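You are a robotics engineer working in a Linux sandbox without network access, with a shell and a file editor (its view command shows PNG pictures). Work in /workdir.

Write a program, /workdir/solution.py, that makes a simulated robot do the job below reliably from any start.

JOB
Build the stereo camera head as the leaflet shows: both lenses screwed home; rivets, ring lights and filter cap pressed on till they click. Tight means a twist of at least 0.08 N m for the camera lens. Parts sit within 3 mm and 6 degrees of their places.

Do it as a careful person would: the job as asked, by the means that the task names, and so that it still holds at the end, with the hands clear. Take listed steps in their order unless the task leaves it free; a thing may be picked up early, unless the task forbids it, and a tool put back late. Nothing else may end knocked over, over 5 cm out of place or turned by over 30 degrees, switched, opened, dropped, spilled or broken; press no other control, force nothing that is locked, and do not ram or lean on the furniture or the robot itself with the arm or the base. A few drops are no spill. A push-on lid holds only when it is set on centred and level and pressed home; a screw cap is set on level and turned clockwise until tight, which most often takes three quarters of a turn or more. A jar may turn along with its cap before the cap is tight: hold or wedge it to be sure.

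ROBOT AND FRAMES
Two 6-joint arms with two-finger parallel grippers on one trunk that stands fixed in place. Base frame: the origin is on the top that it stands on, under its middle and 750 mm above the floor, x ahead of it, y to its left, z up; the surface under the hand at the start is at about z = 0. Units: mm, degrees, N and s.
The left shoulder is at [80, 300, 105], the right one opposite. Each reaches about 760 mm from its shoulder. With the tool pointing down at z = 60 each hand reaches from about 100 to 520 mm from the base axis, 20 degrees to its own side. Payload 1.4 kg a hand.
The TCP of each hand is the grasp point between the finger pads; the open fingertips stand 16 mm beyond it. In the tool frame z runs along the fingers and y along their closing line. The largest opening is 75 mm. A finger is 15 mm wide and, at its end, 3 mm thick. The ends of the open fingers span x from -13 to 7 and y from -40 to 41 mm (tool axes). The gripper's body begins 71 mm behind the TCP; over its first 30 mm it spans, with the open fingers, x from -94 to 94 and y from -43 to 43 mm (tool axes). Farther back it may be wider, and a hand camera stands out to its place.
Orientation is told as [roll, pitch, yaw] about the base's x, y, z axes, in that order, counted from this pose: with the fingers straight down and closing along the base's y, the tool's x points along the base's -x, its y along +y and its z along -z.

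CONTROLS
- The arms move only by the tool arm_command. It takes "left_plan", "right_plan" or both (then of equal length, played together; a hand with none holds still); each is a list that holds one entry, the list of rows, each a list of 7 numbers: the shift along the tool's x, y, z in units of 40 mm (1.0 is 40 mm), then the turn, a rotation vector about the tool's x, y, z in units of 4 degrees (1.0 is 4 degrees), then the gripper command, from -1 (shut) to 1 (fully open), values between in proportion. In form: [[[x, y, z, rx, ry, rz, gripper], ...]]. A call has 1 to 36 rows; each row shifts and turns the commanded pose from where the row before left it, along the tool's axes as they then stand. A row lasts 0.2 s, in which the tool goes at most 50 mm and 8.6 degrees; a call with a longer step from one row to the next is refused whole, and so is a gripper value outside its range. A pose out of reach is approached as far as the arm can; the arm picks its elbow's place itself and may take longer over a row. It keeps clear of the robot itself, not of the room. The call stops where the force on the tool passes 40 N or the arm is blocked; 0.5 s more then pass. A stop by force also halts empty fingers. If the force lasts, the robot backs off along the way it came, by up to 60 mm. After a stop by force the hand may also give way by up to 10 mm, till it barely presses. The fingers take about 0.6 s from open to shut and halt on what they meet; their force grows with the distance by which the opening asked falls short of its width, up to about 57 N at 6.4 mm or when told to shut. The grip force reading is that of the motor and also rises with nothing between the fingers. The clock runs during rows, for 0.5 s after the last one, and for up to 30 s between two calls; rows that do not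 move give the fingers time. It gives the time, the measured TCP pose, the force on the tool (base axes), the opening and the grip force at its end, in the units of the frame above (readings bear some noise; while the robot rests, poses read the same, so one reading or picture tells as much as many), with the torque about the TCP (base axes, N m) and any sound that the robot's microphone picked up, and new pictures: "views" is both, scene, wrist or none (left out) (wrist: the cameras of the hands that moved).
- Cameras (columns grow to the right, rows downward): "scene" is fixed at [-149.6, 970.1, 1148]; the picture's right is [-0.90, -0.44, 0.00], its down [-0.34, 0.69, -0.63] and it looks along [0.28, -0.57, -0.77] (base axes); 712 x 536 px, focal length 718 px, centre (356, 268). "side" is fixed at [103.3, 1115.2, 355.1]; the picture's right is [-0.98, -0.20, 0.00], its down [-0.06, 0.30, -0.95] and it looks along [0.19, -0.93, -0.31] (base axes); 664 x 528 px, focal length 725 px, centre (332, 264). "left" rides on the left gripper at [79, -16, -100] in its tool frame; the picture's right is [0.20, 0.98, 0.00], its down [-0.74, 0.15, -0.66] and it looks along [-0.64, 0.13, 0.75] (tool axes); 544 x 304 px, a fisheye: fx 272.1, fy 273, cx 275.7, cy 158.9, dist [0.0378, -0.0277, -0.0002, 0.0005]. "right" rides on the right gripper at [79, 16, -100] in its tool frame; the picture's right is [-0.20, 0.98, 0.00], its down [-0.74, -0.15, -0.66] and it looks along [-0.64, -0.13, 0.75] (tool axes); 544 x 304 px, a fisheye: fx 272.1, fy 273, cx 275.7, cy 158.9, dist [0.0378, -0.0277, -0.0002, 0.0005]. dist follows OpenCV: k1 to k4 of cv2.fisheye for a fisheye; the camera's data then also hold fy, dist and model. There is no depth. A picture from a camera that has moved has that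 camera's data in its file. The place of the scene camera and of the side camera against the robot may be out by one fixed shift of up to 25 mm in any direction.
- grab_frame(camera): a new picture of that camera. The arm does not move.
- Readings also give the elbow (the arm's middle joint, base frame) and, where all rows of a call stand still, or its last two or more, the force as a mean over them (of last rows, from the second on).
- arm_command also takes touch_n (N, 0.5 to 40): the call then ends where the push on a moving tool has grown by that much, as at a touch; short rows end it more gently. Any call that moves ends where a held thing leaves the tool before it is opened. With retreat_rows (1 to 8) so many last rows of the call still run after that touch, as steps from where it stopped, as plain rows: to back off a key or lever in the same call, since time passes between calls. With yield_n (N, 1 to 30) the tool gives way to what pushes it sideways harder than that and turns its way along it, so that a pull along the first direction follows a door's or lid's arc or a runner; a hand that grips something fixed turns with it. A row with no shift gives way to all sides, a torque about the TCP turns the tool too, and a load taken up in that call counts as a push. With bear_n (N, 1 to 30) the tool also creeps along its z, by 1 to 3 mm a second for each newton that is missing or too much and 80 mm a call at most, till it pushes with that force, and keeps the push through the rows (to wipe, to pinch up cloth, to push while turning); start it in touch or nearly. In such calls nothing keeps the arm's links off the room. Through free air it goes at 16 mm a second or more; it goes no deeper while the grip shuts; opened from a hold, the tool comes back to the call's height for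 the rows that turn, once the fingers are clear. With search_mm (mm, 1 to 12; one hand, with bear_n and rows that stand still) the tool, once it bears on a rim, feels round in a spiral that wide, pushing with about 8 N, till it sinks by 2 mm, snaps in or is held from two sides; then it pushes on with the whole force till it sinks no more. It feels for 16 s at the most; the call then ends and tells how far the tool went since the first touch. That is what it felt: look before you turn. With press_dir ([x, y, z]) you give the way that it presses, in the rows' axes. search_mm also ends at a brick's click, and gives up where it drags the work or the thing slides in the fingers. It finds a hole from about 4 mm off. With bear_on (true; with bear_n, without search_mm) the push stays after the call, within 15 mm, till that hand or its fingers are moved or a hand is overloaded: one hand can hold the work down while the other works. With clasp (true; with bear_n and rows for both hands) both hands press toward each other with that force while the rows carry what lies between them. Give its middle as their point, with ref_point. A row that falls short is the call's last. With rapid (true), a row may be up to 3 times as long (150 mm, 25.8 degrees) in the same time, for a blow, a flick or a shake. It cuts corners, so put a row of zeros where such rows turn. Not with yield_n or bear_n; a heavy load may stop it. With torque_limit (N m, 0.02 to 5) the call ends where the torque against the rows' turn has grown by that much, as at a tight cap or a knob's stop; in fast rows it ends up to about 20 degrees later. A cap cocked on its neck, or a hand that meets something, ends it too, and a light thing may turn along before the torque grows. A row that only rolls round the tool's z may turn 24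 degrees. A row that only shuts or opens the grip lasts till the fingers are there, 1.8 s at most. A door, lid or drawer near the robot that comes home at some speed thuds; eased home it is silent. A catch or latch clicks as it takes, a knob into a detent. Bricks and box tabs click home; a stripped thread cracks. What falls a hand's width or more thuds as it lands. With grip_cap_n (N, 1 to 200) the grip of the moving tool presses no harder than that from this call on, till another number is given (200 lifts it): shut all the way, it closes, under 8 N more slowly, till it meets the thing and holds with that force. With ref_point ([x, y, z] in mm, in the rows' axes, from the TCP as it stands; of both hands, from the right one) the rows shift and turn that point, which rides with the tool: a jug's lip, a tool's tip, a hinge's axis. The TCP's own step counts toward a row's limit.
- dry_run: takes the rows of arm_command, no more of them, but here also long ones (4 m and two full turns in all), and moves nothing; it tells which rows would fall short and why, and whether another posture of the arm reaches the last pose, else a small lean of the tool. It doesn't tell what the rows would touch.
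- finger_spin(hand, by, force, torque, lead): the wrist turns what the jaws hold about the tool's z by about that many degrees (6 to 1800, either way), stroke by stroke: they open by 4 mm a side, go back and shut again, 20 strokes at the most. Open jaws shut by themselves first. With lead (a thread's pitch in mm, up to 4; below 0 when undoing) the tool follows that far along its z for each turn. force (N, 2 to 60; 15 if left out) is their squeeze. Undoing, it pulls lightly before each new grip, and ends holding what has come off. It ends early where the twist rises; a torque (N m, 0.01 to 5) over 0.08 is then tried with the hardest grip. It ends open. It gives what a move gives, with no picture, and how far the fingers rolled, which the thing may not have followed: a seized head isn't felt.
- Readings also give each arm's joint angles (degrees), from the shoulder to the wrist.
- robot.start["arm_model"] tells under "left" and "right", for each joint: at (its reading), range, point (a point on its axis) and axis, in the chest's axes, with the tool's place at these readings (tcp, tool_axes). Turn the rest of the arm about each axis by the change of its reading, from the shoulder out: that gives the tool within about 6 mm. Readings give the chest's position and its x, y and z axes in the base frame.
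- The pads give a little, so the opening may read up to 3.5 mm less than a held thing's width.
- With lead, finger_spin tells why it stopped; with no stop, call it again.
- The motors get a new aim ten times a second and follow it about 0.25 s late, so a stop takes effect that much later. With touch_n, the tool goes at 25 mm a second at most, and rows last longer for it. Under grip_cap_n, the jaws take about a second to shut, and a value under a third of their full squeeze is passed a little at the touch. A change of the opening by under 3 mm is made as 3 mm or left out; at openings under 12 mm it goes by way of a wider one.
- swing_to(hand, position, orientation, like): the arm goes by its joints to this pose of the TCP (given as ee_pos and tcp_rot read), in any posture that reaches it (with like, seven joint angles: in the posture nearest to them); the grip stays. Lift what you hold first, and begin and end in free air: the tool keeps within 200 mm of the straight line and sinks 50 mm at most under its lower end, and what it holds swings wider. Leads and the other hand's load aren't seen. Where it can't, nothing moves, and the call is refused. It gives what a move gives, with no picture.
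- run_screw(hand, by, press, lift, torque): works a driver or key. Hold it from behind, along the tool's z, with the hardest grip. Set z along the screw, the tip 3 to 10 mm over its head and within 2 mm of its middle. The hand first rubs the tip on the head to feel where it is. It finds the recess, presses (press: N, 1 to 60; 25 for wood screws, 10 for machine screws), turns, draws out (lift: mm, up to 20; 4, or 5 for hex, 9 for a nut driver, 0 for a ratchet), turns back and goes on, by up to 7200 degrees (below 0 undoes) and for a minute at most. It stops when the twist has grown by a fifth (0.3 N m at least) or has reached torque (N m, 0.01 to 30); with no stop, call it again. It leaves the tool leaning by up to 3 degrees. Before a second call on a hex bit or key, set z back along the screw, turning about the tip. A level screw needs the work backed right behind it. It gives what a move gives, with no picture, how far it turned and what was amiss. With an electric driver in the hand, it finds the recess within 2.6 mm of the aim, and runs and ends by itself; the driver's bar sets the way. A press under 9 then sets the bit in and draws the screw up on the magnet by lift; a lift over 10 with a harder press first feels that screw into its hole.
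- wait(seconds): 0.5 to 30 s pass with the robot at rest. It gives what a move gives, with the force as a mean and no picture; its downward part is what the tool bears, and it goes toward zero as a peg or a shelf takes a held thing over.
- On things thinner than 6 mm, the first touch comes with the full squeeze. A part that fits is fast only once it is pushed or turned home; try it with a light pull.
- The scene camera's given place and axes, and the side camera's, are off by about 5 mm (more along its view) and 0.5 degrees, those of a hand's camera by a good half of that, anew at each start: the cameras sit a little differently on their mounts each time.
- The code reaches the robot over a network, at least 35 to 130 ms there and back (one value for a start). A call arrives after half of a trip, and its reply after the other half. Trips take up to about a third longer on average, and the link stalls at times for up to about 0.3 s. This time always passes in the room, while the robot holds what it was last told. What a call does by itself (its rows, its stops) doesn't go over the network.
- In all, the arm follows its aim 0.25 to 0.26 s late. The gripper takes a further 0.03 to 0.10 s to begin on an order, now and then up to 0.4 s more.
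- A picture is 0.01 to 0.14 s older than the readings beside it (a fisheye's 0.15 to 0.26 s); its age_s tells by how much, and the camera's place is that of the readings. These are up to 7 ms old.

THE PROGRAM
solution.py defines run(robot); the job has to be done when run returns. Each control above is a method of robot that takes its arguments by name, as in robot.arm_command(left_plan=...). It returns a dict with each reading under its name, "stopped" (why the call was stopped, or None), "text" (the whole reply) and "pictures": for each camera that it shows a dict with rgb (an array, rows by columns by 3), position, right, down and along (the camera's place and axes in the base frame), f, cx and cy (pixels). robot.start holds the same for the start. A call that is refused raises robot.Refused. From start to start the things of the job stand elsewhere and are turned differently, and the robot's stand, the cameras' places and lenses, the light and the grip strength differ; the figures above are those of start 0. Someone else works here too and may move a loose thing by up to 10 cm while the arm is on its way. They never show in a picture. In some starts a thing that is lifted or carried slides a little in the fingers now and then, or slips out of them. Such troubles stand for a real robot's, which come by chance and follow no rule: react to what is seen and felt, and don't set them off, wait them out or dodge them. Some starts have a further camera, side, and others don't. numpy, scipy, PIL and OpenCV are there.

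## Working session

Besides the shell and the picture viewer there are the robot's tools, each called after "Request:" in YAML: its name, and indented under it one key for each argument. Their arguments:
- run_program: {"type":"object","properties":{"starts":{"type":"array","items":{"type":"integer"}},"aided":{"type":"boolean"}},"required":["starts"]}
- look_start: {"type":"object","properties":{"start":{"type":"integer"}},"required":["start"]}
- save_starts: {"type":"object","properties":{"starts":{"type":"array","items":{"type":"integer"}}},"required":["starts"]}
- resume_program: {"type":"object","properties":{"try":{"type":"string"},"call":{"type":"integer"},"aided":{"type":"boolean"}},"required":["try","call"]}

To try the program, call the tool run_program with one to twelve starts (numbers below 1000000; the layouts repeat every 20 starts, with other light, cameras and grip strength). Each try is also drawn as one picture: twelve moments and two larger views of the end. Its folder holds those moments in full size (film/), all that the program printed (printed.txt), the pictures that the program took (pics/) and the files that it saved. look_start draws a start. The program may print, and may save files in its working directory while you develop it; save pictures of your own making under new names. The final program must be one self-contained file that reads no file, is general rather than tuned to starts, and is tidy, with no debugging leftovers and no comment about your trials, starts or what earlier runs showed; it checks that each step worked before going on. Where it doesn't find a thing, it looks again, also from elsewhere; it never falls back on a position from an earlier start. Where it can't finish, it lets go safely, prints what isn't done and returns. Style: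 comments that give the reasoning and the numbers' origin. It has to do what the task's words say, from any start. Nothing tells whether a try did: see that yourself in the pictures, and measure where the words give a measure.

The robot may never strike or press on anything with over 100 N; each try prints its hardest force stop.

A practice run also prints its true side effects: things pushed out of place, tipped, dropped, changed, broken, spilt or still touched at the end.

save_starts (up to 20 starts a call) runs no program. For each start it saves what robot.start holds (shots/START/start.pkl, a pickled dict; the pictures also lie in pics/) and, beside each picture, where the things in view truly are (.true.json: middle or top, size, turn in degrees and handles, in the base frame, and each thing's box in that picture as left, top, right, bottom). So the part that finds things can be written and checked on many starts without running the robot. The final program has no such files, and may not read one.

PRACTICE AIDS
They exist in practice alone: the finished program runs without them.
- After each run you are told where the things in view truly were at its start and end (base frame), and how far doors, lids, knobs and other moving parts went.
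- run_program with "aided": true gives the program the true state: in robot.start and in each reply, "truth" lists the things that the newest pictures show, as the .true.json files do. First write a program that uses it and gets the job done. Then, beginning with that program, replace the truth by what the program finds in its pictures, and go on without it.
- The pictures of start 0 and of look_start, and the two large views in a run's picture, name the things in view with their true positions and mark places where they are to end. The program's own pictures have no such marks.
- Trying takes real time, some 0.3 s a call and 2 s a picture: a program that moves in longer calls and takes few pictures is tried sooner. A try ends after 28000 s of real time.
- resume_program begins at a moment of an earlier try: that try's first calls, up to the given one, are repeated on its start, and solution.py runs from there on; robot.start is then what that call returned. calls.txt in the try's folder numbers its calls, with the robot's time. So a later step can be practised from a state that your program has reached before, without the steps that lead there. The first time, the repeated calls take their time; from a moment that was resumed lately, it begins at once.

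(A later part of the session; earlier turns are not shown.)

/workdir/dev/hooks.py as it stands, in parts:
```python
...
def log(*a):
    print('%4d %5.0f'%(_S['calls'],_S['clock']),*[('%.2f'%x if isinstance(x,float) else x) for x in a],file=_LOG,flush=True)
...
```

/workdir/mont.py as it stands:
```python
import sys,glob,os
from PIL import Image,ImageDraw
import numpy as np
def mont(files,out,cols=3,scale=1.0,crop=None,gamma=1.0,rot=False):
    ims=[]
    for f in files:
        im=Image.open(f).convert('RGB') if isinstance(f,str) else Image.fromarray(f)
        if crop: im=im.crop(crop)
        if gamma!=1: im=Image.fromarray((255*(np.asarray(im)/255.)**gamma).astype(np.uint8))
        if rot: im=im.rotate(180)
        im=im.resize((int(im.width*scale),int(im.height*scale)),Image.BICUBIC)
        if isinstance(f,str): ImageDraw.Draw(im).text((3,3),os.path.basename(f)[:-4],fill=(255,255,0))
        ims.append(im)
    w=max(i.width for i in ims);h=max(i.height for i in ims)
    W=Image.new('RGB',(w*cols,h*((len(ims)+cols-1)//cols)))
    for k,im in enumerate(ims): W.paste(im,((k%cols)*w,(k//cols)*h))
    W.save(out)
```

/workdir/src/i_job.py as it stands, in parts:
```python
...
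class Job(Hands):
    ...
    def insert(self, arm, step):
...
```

Request:
run_program:
  starts: [4,7,0,9]
  aided: true

```text
start 4: the program ran to its end; ended at 833 s after 429 calls; force stops 0; side effects: none; picture: runs/014_start4/film.png
truly, at the start (base frame, mm): camera housing middle [261.0, 246.0, 21.0], turned 173.0 degrees; dot projector middle [235.0, 589.0, 25.0], turned -87.0 degrees; face plate middle [390.0, 528.0, 28.0], turned -87.0 degrees; sensor board middle [298.0, 569.0, 18.0], turned -87.0 degrees; lens mount middle [238.0, 525.0, 17.0], turned -87.0 degrees; sensor board middle [302.0, 479.0, 18.0], turned -87.0 degrees; lens mount middle [241.0, 460.0, 17.0], turned -87.0 degrees; push rivet middle [261.0, -116.0, 21.0], turned -90.0 degrees; push rivet middle [261.0, -166.0, 21.0], turned -90.0 degrees; push rivet middle [262.0, -216.0, 21.0], turned -90.0 degrees; push rivet middle [262.0, -266.0, 21.0], turned -90.0 degrees; camera lens middle [343.0, -131.0, 22.0], turned -90.0 degrees; camera lens middle [343.0, -197.0, 22.0], turned -90.0 degrees; ring light middle [409.0, -142.0, 10.0], turned -90.0 degrees; ring light middle [410.0, -238.0, 10.0], turned -90.0 degrees; filter cap middle [344.0, -259.0, 12.0], turned -90.0 degrees
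truly, at the end (base frame, mm): camera housing middle [177.0, -23.0, 26.0], turned 84.0 degrees; dot projector middle [174.0, -22.0, 44.0], turned 83.0 degrees; face plate middle [225.0, 229.0, 10.0], turned 91.0 degrees; sensor board middle [171.0, -72.0, 33.0], turned 84.0 degrees; lens mount middle [179.0, 27.0, 47.0], turned -96.0 degrees; sensor board middle [182.0, 27.0, 33.0], turned 83.0 degrees; lens mount middle [169.0, -72.0, 47.0], turned 84.0 degrees; push rivet middle [261.0, -116.0, 21.0], turned -90.0 degrees; push rivet middle [261.0, -166.0, 21.0], turned -90.0 degrees; push rivet middle [262.0, -216.0, 21.0], turned -90.0 degrees; push rivet middle [262.0, -266.0, 21.0], turned -90.0 degrees; camera lens middle [343.0, -131.0, 22.0], turned -90.0 degrees; camera lens middle [344.0, -197.0, 22.0], turned -90.0 degrees; ring light middle [409.0, -143.0, 10.0], turned -90.0 degrees; ring light middle [410.0, -239.0, 10.0], turned -90.0 degrees; filter cap middle [344.0, -259.0, 12.0], turned -90.0 degrees

start 7: the program ran to its end; ended at 419 s after 249 calls; force stops 0; side effects: none; picture: runs/014_start7/film.png
truly, at the start (base frame, mm): camera housing middle [223.0, 98.0, 21.0], turned 91.0 degrees; dot projector middle [234.0, 572.0, 25.0], turned -90.0 degrees; face plate middle [310.0, 406.0, 24.0], turned 89.0 degrees; sensor board middle [296.0, 549.0, 18.0], turned -90.0 degrees; lens mount middle [234.0, 508.0, 17.0], turned -90.0 degrees; sensor board middle [295.0, 459.0, 19.0], turned -90.0 degrees; lens mount middle [233.0, 442.0, 17.0], turned -90.0 degrees; push rivet middle [265.0, -155.0, 21.0], turned -90.0 degrees; push rivet middle [265.0, -205.0, 21.0], turned -90.0 degrees; push rivet middle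 [265.0, -255.0, 21.0], turned -90.0 degrees; push rivet middle [265.0, -305.0, 21.0], turned -90.0 degrees; camera lens middle [347.0, -170.0, 22.0], turned -90.0 degrees; camera lens middle [347.0, -236.0, 22.0], turned -90.0 degrees; ring light middle [413.0, -182.0, 10.0], turned -90.0 degrees; ring light middle [413.0, -278.0, 10.0], turned -90.0 degrees; filter cap middle [347.0, -298.0, 12.0], turned -90.0 degrees
truly, at the end (base frame, mm): camera housing middle [178.0, -24.0, 21.0], turned 76.0 degrees; dot projector middle [178.0, -24.0, 39.0], turned 75.0 degrees; face plate middle [181.0, 232.0, 10.0], turned -91.0 degrees; sensor board middle [189.0, 24.0, 28.0], turned -103.0 degrees; lens mount middle [190.0, 24.0, 42.0], turned -103.0 degrees; sensor board middle [165.0, -73.0, 28.0], turned -104.0 degrees; lens mount middle [166.0, -73.0, 42.0], turned 77.0 degrees; push rivet middle [265.0, -155.0, 21.0], turned -90.0 degrees; push rivet middle [265.0, -205.0, 21.0], turned -90.0 degrees; push rivet middle [265.0, -255.0, 21.0], turned -90.0 degrees; push rivet middle [265.0, -305.0, 21.0], turned -90.0 degrees; camera lens middle [347.0, -170.0, 22.0], turned -90.0 degrees; camera lens middle [347.0, -236.0, 22.0], turned -90.0 degrees; ring light middle [413.0, -182.0, 10.0], turned -90.0 degrees; ring light middle [413.0, -278.0, 10.0], turned -90.0 degrees; filter cap middle [347.0, -298.0, 12.0], turned -90.0 degrees

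start 0: the program ran to its end; ended at 672 s after 350 calls; force stops 0; side effects: none; picture: runs/014_start0/film.png
truly, at the start (base frame, mm): camera housing middle [296.0, 160.0, 21.0], turned 28.0 degrees; dot projector middle [246.0, 643.0, 25.0], turned -94.0 degrees; face plate middle [398.0, 579.0, 28.0], turned 74.0 degrees; sensor board middle [306.0, 616.0, 18.0], turned -94.0 degrees; lens mount middle [242.0, 579.0, 17.0], turned -94.0 degrees; sensor board middle [301.0, 526.0, 18.0], turned -94.0 degrees; lens mount middle [238.0, 513.0, 17.0], turned -94.0 degrees; push rivet middle [270.0, -108.0, 21.0], turned -91.0 degrees; push rivet middle [269.0, -158.0, 21.0], turned -91.0 degrees; push rivet middle [269.0, -208.0, 21.0], turned -91.0 degrees; push rivet middle [268.0, -258.0, 21.0], turned -91.0 degrees; camera lens middle [352.0, -124.0, 22.0], turned -91.0 degrees; camera lens middle [351.0, -190.0, 22.0], turned -91.0 degrees; ring light middle [418.0, -137.0, 10.0], turned -91.0 degrees; ring light middle [417.0, -233.0, 10.0], turned -91.0 degrees; filter cap middle [350.0, -252.0, 12.0], turned -91.0 degrees
truly, at the end (base frame, mm): camera housing middle [184.0, -32.0, 21.0], turned 58.0 degrees; dot projector middle [241.0, 650.0, 25.0], turned -90.0 degrees; face plate middle [398.0, 579.0, 28.0], turned 74.0 degrees; sensor board middle [157.0, -75.0, 28.0], turned -123.0 degrees; lens mount middle [158.0, -75.0, 42.0], turned -123.0 degrees; sensor board middle [210.0, 11.0, 28.0], turned -121.0 degrees; lens mount middle [210.0, 11.0, 42.0], turned -121.0 degrees; push rivet middle [270.0, -108.0, 21.0], turned -91.0 degrees; push rivet middle [269.0, -158.0, 21.0], turned -91.0 degrees; push rivet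 middle [269.0, -208.0, 21.0], turned -91.0 degrees; push rivet middle [268.0, -258.0, 21.0], turned -91.0 degrees; camera lens middle [352.0, -124.0, 22.0], turned -91.0 degrees; camera lens middle [351.0, -190.0, 22.0], turned -91.0 degrees; ring light middle [418.0, -137.0, 10.0], turned -91.0 degrees; ring light middle [417.0, -233.0, 10.0], turned -91.0 degrees; filter cap middle [350.0, -252.0, 12.0], turned -91.0 degrees

start 9: the program ran to its end; ended at 781 s after 397 calls; force stops 0; side effects: none; picture: runs/014_start9/film.png
truly, at the start (base frame, mm): camera housing middle [244.0, 55.0, 21.0], turned -117.0 degrees; dot projector middle [233.0, 433.0, 25.0], turned -86.0 degrees; face plate middle [396.0, 405.0, 28.0], turned 97.0 degrees; sensor board middle [297.0, 415.0, 18.0], turned -86.0 degrees; lens mount middle [238.0, 370.0, 17.0], turned -86.0 degrees; sensor board middle [304.0, 325.0, 18.0], turned -86.0 degrees; lens mount middle [243.0, 304.0, 17.0], turned -86.0 degrees; push rivet middle [265.0, -255.0, 21.0], turned -90.0 degrees; push rivet middle [265.0, -305.0, 21.0], turned -90.0 degrees; push rivet middle [265.0, -355.0, 21.0], turned -90.0 degrees; push rivet middle [265.0, -405.0, 21.0], turned -90.0 degrees; camera lens middle [347.0, -270.0, 22.0], turned -90.0 degrees; camera lens middle [347.0, -336.0, 22.0], turned -90.0 degrees; ring light middle [413.0, -282.0, 10.0], turned -90.0 degrees; ring light middle [413.0, -378.0, 10.0], turned -90.0 degrees; filter cap middle [347.0, -398.0, 12.0], turned -90.0 degrees
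truly, at the end (base frame, mm): camera housing middle [165.0, -25.0, 21.0], turned -101.0 degrees; dot projector middle [164.0, -25.0, 39.0], turned 169.0 degrees; face plate middle [221.0, 134.0, 10.0], turned -30.0 degrees; sensor board middle [175.0, 24.0, 28.0], turned -102.0 degrees; lens mount middle [155.0, -74.0, 42.0], turned 79.0 degrees; sensor board middle [155.0, -74.0, 28.0], turned 78.0 degrees; lens mount middle [175.0, 24.0, 42.0], turned -101.0 degrees; push rivet middle [265.0, -255.0, 21.0], turned -90.0 degrees; push rivet middle [265.0, -305.0, 21.0], turned -90.0 degrees; push rivet middle [265.0, -355.0, 21.0], turned -90.0 degrees; push rivet middle [265.0, -405.0, 21.0], turned -90.0 degrees; camera lens middle [347.0, -270.0, 22.0], turned -90.0 degrees; camera lens middle [347.0, -336.0, 22.0], turned -90.0 degrees; ring light middle [413.0, -282.0, 10.0], turned -90.0 degrees; ring light middle [413.0, -378.0, 10.0], turned -90.0 degrees; filter cap middle [347.0, -398.0, 12.0], turned -90.0 degrees
```

```bash
cd /workdir; cat > dev/lg.sh <<'E'
#!/bin/bash
# usage: lg.sh run_startN [pattern]
grep -v ' share ' /workdir/runs/$1/log.txt | grep -E "${2:-SETBACK|PLACED|LOST|!!|Error|goal|housing at|STATE before|FAIL|DONE}" | cut -c1-${3:-170}
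E
chmod +x dev/lg.sh; for s in 4 7 0 9; do echo == $s; dev/lg.sh 014_start$s 'SETBACK|PLACED|LOST|!!|Error|goal|housing at'; done
```

```text
== 4
  35    62 housing goal [160. -20.] -97.69 392.72 from [285.2  243.03] -7.69 647.18
  57    96 housing at [-0.21  3.25  0.66 -0.39  0.31  0.07]
  57    96 plate goal [255. 220.] -90.00
 102   182 PLACED sensor board True [-0.33 -0.37  0.37  0.03 -0.11  0.01]
 141   258 PLACED sensor board True [-0.57 -0.54  0.4   0.04 -0.03 -0.61]
 182   337 PLACED lens mount True [ 0.55 -0.13  0.45 -0.14  0.09  0.15]
 185   349 LOST lens mount [417.88 473.62   2.19]
 185   349 SETBACK the lens mount isn't where it was
 190   358 LOST lens mount [264.09 523.85   4.64]
 190   358 SETBACK the lens mount isn't where it was
 218   402 PLACED lens mount True [-0.36 -0.03  0.39 -0.08 -0.07  0.23]
 260   480 PLACED dot projector True [ 0.94 -0.06  0.25 -0.36  0.33  1.28]
 296   544 LOST housing [161.62 -18.39   1.35]
 296   544 SETBACK the housing isn't where it was
 305   569 housing goal [160. -20.] -95.61 393.03 from [122.79  -7.08] -95.61 393.69
 329   600 housing at [ 2.12  2.71  4.92 -0.72 -7.81 -0.12]
 341   626 LOST housing [162.12 -17.29   4.93]
 341   626 SETBACK the housing isn't where it was
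 354   659 housing goal [170. -20.] -110.21 393.12 from [160.8  -17.78] -95.21 395.44
 367   687 LOST housing [160.8  -17.78   0.36]
 367   687 SETBACK the housing isn't where it was
 380   721 housing goal [170. -20.] -110.20 393.12 from [158.56 -17.58] -95.20 394.83
 397   758 LOST housing [162.69 -26.02  -0.68]
 397   758 SETBACK the housing isn't where it was
 410   792 housing goal [170. -20.] -110.54 392.98 from [162.01 -18.47] -95.54 395.19
 423   820 LOST housing [161.95 -18.45   0.28]
 423   820 SETBACK the housing isn't where it was
== 7
  35    60 housing goal [170. -20.] 76.65 395.62 from [212.78 100.5 ] 91.65 524.85
  60    96 housing at [-1.19 -2.46  0.35 -0.29  0.21 -0.04]
  60    96 plate goal [255. 205.] -90.00
 112   191 PLACED sensor board True [-0.13 -0.56  0.37  0.21 -0.14  0.41]
 137   232 PLACED sensor board True [ 0.01 -0.13  0.31  0.1   0.03 -0.05]
 162   275 PLACED lens mount True [ 0.14 -0.79  0.5  -0.06 -0.02  0.53]
 188   321 PLACED lens mount True [ 0.1   0.2   0.45  0.25 -0.03  0.17]
 218   379 PLACED dot projector True [-0.68 -0.11  0.1   0.21 -0.2  -0.98]
 220   383 LOST face plate [253.75 207.33  -0.17]
 220   383 SETBACK the face plate isn't where it was
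 228   401   !! arm_command  left hand out of reach, approached as far as the arm can: row 1 (row 1: the arm would meet the robot's body; short by 13.0 mm and 0.0 degrees
 228   401 SETBACK the left arm fell short
 234   406   !! arm_command  left hand out of reach, approached as far as the arm can: row 1 (row 1: the arm would meet the robot's body; short by 13.0 mm and 0.0 degrees
 234   406 SETBACK the left arm fell short
 240   412   !! arm_command  left hand out of reach, approached as far as the arm can: row 1 (row 1: the arm would meet the robot's body; short by 9.0 mm and 0.0 degrees)
 240   412 SETBACK the left arm fell short
 244   416   !! arm_command  left hand out of reach, approached as far as the arm can: row 3 (row 3: the arm would meet the robot's body; short by 4.0 mm and 0.0 degrees)
 246   416   !! arm_command  left hand out of reach, approached as far as the arm can: row 1 (row 1: the arm would meet the robot's body; short by 14.0 mm and 0.0 degrees
 246   416 SETBACK the left arm fell short
== 0
  35    61 housing goal [180. -30.] 57.91 395.52 from [292.82 160.09] 27.91 608.94
  59   100 housing at [-0.02 -3.68  0.69 -0.2   0.49  0.16]
  88   152 PLACED sensor board True [ 0.45 -0.22  0.26  0.17  0.02  0.56]
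  90   159 LOST sensor board [305.79 626.29  13.22]
  90   159 SETBACK the sensor board isn't where it was
 133   234 PLACED sensor board True [ 0.3  -0.1   0.29  0.25 -0.08 -0.65]
 159   280 PLACED lens mount True [0.49 0.04 0.26 0.02 0.12 0.89]
 185   324 PLACED lens mount True [-0.4  -0.31  0.38  0.32  0.01 -0.75]
 201   360 SETBACK the dot projector has slid in the fingers
 252   463 SETBACK the dot projector has slid in the fingers
 285   529 SETBACK the dot projector has slid in the fingers
 316   595 SETBACK the dot projector has slid in the fingers
 343   652 SETBACK the dot projector has slid in the fingers
== 9
  35    63 housing goal [160. -20.] 78.18 391.92 from [237.66  56.6 ] 63.18 490.15
  60   102 housing at [-1.59 -2.67  0.67 -0.43  0.28  0.02]
  60   102 plate goal [225. 145.] -30.00
 106   186 PLACED sensor board True [ 0.18 -0.92  0.32  0.3  -0.06  0.28]
 141   252 PLACED sensor board True [-0.6   0.15  0.38  0.09  0.18 -0.12]
 144   263 LOST lens mount [383.34 460.03  -4.22]
 144   263 SETBACK the lens mount isn't where it was
 147   268 LOST lens mount [395.99 358.24  -0.15]
 223   415 PLACED lens mount True [-0.07 -0.7   0.43  0.01 -0.05  0.45]
 250   465 PLACED lens mount True [-0.41 -0.03  0.48  0.16 -0.05  0.07]
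 293   551 PLACED dot projector True [-0.65  0.13  0.15 -0.21 -0.27  1.19]
 304   570 LOST housing [158.67 -22.22   1.37]
 304   570 SETBACK the housing isn't where it was
 313   593 housing goal [160. -20.] 78.91 392.10 from [158.49 -22.35] 78.91 392.61
 326   620 LOST housing [158.81 -22.34   0.1 ]
 326   620 SETBACK the housing isn't where it was
 335   643 housing goal [170. -20.] 93.74 396.66 from [158.37 -22.23] 78.74 392.43
 348   670 LOST housing [158.63 -22.28   0.03]
 348   670 SETBACK the housing isn't where it was
 357   693 housing goal [170. -30.] 63.76 397.12 from [158.9  -22.23] 78.76 392.58
 369   717 LOST housing [158.88 -22.26   0.01]
 369   717 SETBACK the housing isn't where it was
 378   740 housing goal [170. -30.] 63.77 397.12 from [159.   -22.39] 78.77 392.76
 391   767 LOST housing [159.05 -22.19  -0.  ]
 391   767 SETBACK the housing isn't where it was
```

```bash
cd /workdir; cat > dev/sh.py <<'E'
# usage: sh.py scale cols run:n,n,n run:n-m ...
import sys,glob
sys.path.insert(0,'/workdir')
from mont import mont
fs=[]
for a in sys.argv[3:]:
    r,ns=a.split(':'); all_=sorted(glob.glob(f'/workdir/runs/{r}/o/0*.jpg'))
    for n in ns.split(','):
        lo,hi=(n.split('-')*2)[:2]; fs+=[f for f in all_ if int(lo)<=int(f[-8:-4])<=int(hi)]
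mont(fs,'/workdir/tmp/a.png',int(sys.argv[2]),float(sys.argv[1])); print([f[-8:-4] for f in fs])
E
python dev/sh.py 0.55 3 014_start4:185,296,341 014_start9:144,304 014_start0:90,196-201,252; grep -E '^ *(296|341) ' runs/014_start4/log.txt | cut -c1-150; grep -E '^ *(90|19[0-9]|201|252) ' runs/014_start0/log.txt | cut -c1-150
```

```text
['0185', '0296', '0341', '0144', '0304', '0090', '0198', '0201', '0252']
 296   544     face plate share 0.83 n 147 tint 0.96 0.92 [ 0.09 -0.23 -0.15  0.   -0.09  0.06]
 296   544     lens mount share 0.87 n 43 tint 0.94 0.61 [ 0.85 -0.65 -0.13  0.1   0.63 -0.08]
 296   544     dot projector share 0.58 n 32 tint 0.57 0.03 [ 2.13  3.2   1.52  1.79 -2.01  1.13]
 296   544 LOST housing [161.62 -18.39   1.35]
 296   544 SETBACK the housing isn't where it was
 341   626     housing share 0.17 n 59 tint 0.73 0.01 [ 4.78 -0.89  1.59 -0.18 -0.31 -0.03]
 341   626     face plate share 0.84 n 193 tint 0.95 0.93 [ 0.1  -0.05 -0.09 -0.09 -0.   -0.07]
 341   626     lens mount share 0.21 n 48 tint 0.73 0.50 [ 12.02 -10.42   2.24  -0.01   0.03  -2.37]
 341   626 LOST housing [162.12 -17.29   4.93]
 341   626 SETBACK the housing isn't where it was
  90   159     sensor board share 0.38 n 105 tint 0.65 0.96 [-8.98 -0.96 -3.4   2.72 -3.11 -9.8 ]
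  90   159     face plate share 0.84 n 138 tint 0.94 0.94 [-1.15  0.4   2.02  0.38  0.15 -0.24]
  90   159     dot projector share 0.69 n 56 tint 0.76 0.94 [-2.28 -2.73  2.66  0.68  0.1   6.48]
  90   159     lens mount share 0.86 n 114 tint 0.92 0.93 [-0.81 -0.21  0.94 -0.1   0.23 -0.04]
  90   159 LOST sensor board [305.79 626.29  13.22]
  90   159 SETBACK the sensor board isn't where it was
 192   339     dot projector share 0.52 n 78 tint 0.69 0.95 [-0.8  -0.3   0.52 -0.12 -0.29  0.52]
 192   339     face plate share 0.86 n 138 tint 0.90 0.90 [-0.13 -0.01 -0.23  0.04  0.09 -0.01]
 192   339 at grasp [ 0.26 -1.17  0.03  0.04 -0.17 -0.02]
 193   341 gripped 19.00 57.00
 195   342     dot projector share 0.67 n 42 tint 0.63 0.80 [ 0.83 -0.13 -0.54 -1.03 -0.29  0.17]
 195   342 in hand [-0.2  -0.18 26.5 ] 0.71
 195   342 seat cost 25.91 -121.85
 198   354     housing share 0.83 n 217 tint 0.90 0.88 [-0.78 -0.25  0.05  0.05 -0.4  -0.21]
 198   354     dot projector share 0.52 n 42 tint 0.68 0.79 [-0.06 -0.18 -0.17 -0.03 -0.43 -0.05]
 198   354     sensor board share 0.66 n 26 tint 0.10 0.11 [ 0.35 -0.28 -0.24  0.02  0.02 -0.13]
 198   354     lens mount share 0.65 n 72 tint 0.94 0.61 [-0.32 -0.09  0.55 -0.11  0.31 -0.19]
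 198   354     lens mount share 0.87 n 15 tint 0.77 0.64 [-0.35 -0.06  0.95 -0.12 -0.08 -0.05]
 198   354 STATE over 4
 201   360     housing share 0.85 n 206 tint 0.91 0.90 [-0.18  0.38  0.09  0.23 -0.4  -0.13]
 201   360     dot projector share 0.50 n 42 tint 0.67 0.65 [-0.13 -0.08 -0.4   0.29 -0.34 -0.  ]
 201   360     sensor board share 0.72 n 21 tint 0.12 0.19 [ 0.36 -0.21 -0.15  0.01  0.01 -0.11]
 201   360     lens mount share 0.68 n 78 tint 0.92 0.70 [-0.12 -0.02  0.48 -0.08  0.25 -0.12]
 201   360     lens mount share 0.60 n 26 tint 0.86 0.74 [-0.14  0.01  0.37 -0.12 -0.02  0.05]
 201   360 SETBACK the dot projector has slid in the fingers
 252   463     housing share 0.87 n 194 tint 0.92 0.90 [ 0.51 -0.18  0.27 -0.06 -0.17  0.14]
 252   463     dot projector share 0.49 n 32 tint 0.69 0.70 [-0.12 -0.04  0.12  0.26  0.78 -0.03]
 252   463     sensor board share 0.71 n 18 tint 0.11 0.20 [ 0.46 -0.11 -0.08  0.02 -0.01 -0.17]
 252   463     lens mount share 0.69 n 80 tint 0.92 0.74 [ 0.07  0.16  0.21 -0.06  0.08 -0.02]
 252   463     lens mount share 0.49 n 29 tint 0.83 0.75 [ 0.04 -0.02  0.11 -0.04  0.03  0.03]
 252   463 SETBACK the dot projector has slid in the fingers
```

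View /workdir/tmp/a.png

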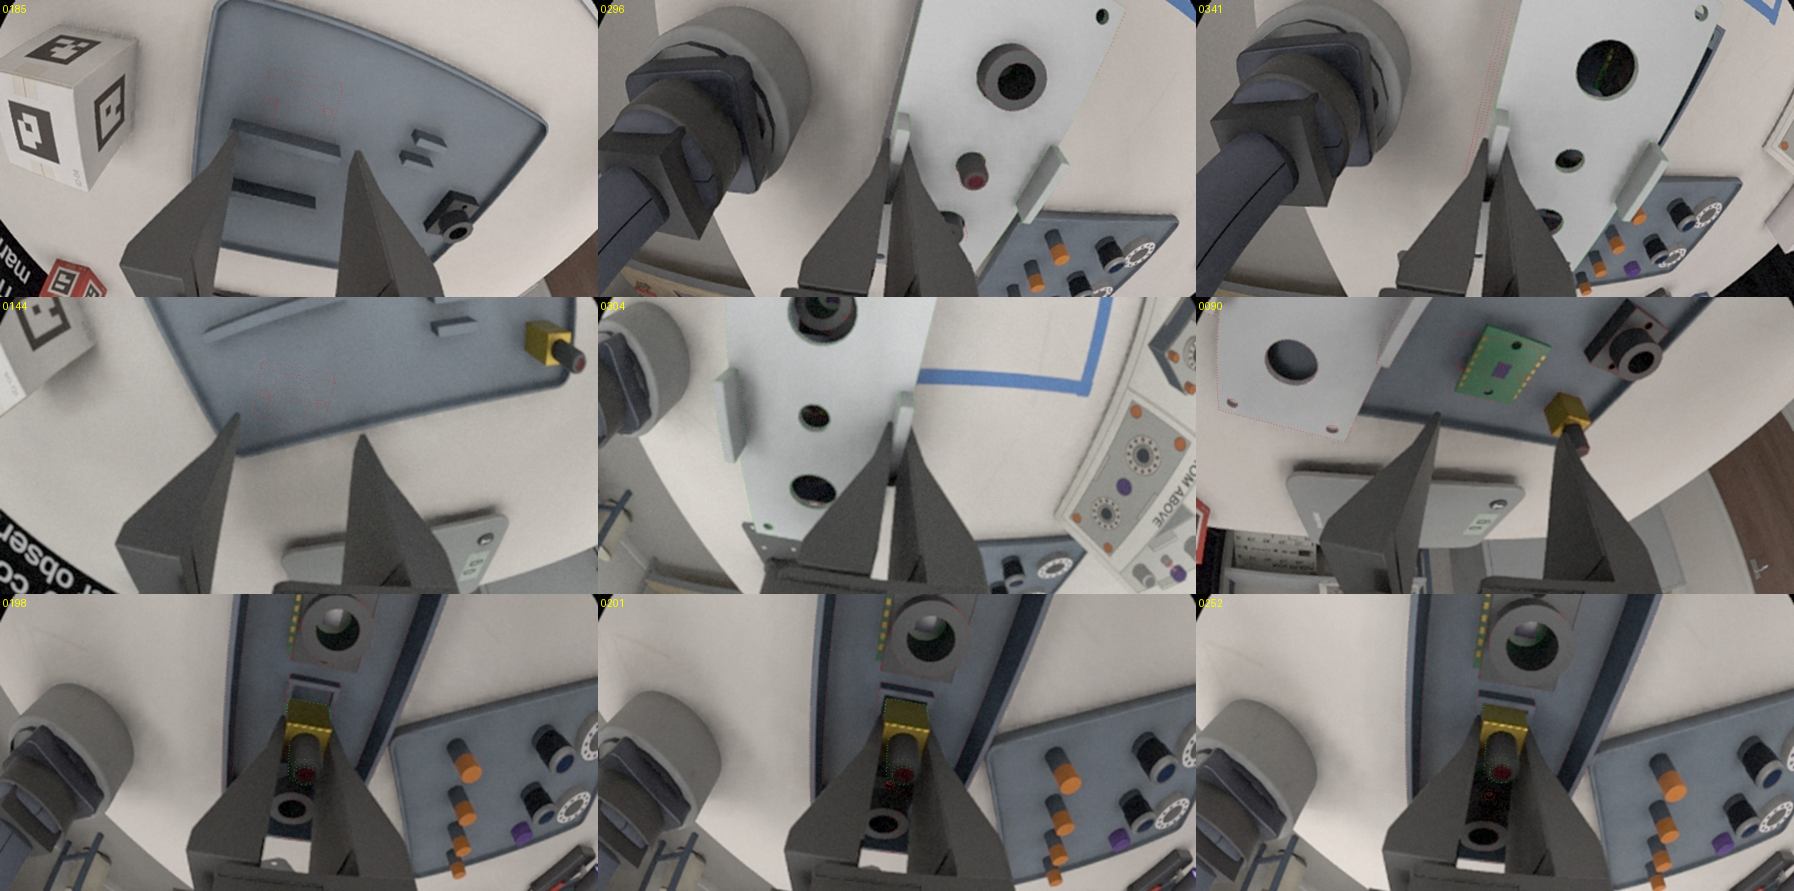

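```bash
cd /workdir; python - <<'E'
import collections
for r in ('014_start7','014_start0'):
    L=[l.split() for l in open(f'runs/{r}/calls.txt')]
    t=0; S=collections.Counter(); N=collections.Counter(); prev=None
    for l in L:
        c=float(l[1]); k=l[3]+(' after pic' if prev=='grab_frame' else ''); S[k]+=c-t; N[k]+=1; t=c; prev=l[3]
    print({k:(N[k],round(S[k])) for k in S})
E
sed -n '/^ 112 /,/^ 137 /p' runs/014_start7/log.txt | grep -v share | cut -c1-140; sed -n 112,137p runs/014_start7/calls.txt | tr '\n' ';'; ls -la --time-style=full-iso runs/014_start*/log.txt runs/014_start7/o/0012.jpg; dev/lg.sh 014_start4 'hover|dipped|lowered|seen' | tail -32 | cut -c1-120
```

```text
{'arm_command': (73, 150), 'swing_to': (6, 4), 'grab_frame': (85, 4), 'arm_command after pic': (85, 260)}
{'arm_command': (130, 296), 'swing_to': (2, 2), 'grab_frame': (109, 8), 'arm_command after pic': (109, 367)}
 112   191 PLACED sensor board True [-0.13 -0.56  0.37  0.21 -0.14  0.41]
 112   191 STATE before 1
 112   191 grasp sensor board 18.12 0 0.10 1.53
 119   203 at grasp [ 0.13  0.45  0.48 -0.    0.09 -0.07]
 120   205 gripped 43.00 51.80
 122   206 in hand [ 0.05  0.08 11.27] 1.54
 122   206 seat cost 95.68 -12.84
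 124   213 STATE over 1
 126   215 hover [-0.17 -1.03] [-0.05 -1.33  2.68 -0.15  0.08  0.75]
 130   223 hover [-0.16 -0.32] [-0.05 -0.61  1.88  0.21 -0.1  -0.05]
 131   225 dipped [-0.71  0.83 -2.85  1.01  0.21 -0.07] [-0.51, 1.52, -0.33]
 132   227 lowered [-0.18 -0.58  8.22 -0.23 -0.2  -0.04] [0.48, -0.84, 6.14] [0.15, -0.06, 0.02]
 133   227 seen    [-0.45 -0.15  8.75 -0.02 -0.32 -0.14]
112 191.1 s grab_frame;113 196.4 s arm_command;114 196.4 s grab_frame;115 197.9 s arm_command;116 198.0 s grab_frame;117 200.6 s arm_command;118 203.2 s arm_command;119 203.2 s grab_frame;120 204.8 s arm_command;121 206.5 s arm_command;122 206.6 s grab_frame;123 212.7 s arm_command;124 212.8 s grab_frame;125 215.4 s arm_command;126 215.5 s grab_frame;127 218.2 s arm_command;128 220.8 s arm_command;129 223.3 s arm_command;130 223.4 s grab_frame;131 225.3 s arm_command;132 227.4 s arm_command;133 227.5 s grab_frame;134 229.2 s arm_command;135 230.5 s arm_command;136 232.1 s arm_command;137 232.1 s grab_frame;-rw-r--r-- 1 agent agent 42320 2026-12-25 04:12:35.817859770 +0000 runs/014_start0/log.txt
-rw-r--r-- 1 agent agent 49327 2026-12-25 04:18:42.445875233 +0000 runs/014_start4/log.txt
-rw-r--r-- 1 agent agent 31487 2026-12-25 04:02:14.561833566 +0000 runs/014_start7/log.txt
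-rw-r--r-- 1 agent agent 94113 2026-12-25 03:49:53.210142179 +0000 runs/014_start7/o/0012.jpg
-rw-r--r-- 1 agent agent 46390 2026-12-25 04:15:23.205866830 +0000 runs/014_start9/log.txt
 137   253 seen    [-0.16  0.83  7.6   0.17 -0.23 -0.5 ]
 159   297 hover [0.66 0.79] [ 0.73  0.31  3.24  0.01  0.11 -0.24]
 163   305 hover [-0.19 -1.19] [-0.09 -1.96  4.16  0.02  0.1  -0.15]
 167   313 hover [-0.13  0.64] [-0.08  0.27  2.07 -0.04 -0.01 -0.19]
 170   318 hover [0.19 0.39] [ 0.24  0.02  2.    0.1  -0.01 -0.12]
 171   320 dipped [ 0.36  0.85 -0.81  0.48 -0.22  0.12] [-0.6, 0.48, 1.32]
 175   328 hover [-0.17 -0.28] [-0.12 -0.66  1.93 -0.03  0.32  0.  ]
 176   330 dipped [-0.67  0.48 -5.17  1.06  0.21  0.04] [-0.18, 0.33, 0.15]
 177   332 lowered [ 0.36 -0.19  1.73 -0.29 -0.15 -0.05] [0.26, -1.71, 1.0] [0.03, 0.03, 0.0]
 178   332 seen    [ 0.18 -0.18  1.52 -0.14 -0.3   0.03]
 209   391 hover [-0.71  0.15] [-0.56 -0.11  1.47  0.01  0.04 -0.27]
 211   393 hover [ 0.02 -0.1 ] [ 0.35 -0.68  2.5  -0.11 -0.21 -0.03]
 212   396 dipped [-0.45  1.   -5.37  1.09  0.55  0.12] [-0.02, 0.17, -0.06]
 213   397 lowered [-0.53  0.24  1.44  0.04  0.18  0.14] [0.85, -0.93, 2.55] [-0.03, 0.01, -0.02]
 214   397 seen    [-0.49  0.32  1.62  0.12  0.21  0.24]
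 237   441 hover [ 0.3  -0.71] [ 0.44 -1.27  2.78  0.09 -0.15 -0.22]
 241   449 hover [-1.   -0.31] [-0.87 -0.81  2.06  0.08  0.02  0.17]
 243   452 hover [-0.43  0.09] [-0.29 -0.48  2.32 -0.02 -0.09 -0.3 ]
 247   460 hover [-0.39 -0.49] [-0.24 -1.08  2.38  0.06 -0.23 -0.09]
 249   463 hover [ 0.42 -0.13] [ 0.51 -0.47  1.37  0.15  0.15  0.07]
 253   471 hover [-0.34 -2.44] [-0.61 -1.41 -4.11  3.38  1.38 -0.06]
 254   474 dipped [-0.81 -1.71 -4.31  3.36  1.28 -0.15] [0.19, -0.37, -0.11]
 255   475 lowered [ 0.06 -2.23 -0.14 -0.35 -0.11  0.09] [0.78, -1.78, -0.14] [0.04, 0.02, -0.01]
 256   475 seen    [-0.43 -2.53 -0.53 -0.11  0.23 -0.61]
 275   504 hover [-0.51 -0.16] [-0.51 -0.2   0.48  0.09 -0.02  0.19]
 279   512 hover [-0.53  0.45] [-0.55  0.53 -0.52  0.38 -0.08 -0.1 ]
 283   520 hover [-0.3   0.33] [-0.3   0.33 -0.05  0.3  -0.1   0.03]
 285   523 hover [ 0.43 -0.16] [ 0.47 -0.41  1.64 -0.17  0.57 -0.04]
 289   532 hover [-0.56  0.51] [-0.53  0.34  1.19  0.19 -0.05  0.16]
 293   540 hover [-0.92  0.54] [-0.88  0.33  1.45 -0.15  0.33 -1.63]
 294   542 dipped [-1.2   1.53 -6.74  1.26  0.37 -1.78] [-0.21, 0.53, -0.74]
 295   544 lowered [-0.34 -0.06  1.8   0.32 -0.05 -0.22] [-0.23, -0.04, 3.95] [-0.34, 0.06, -0.06]
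```

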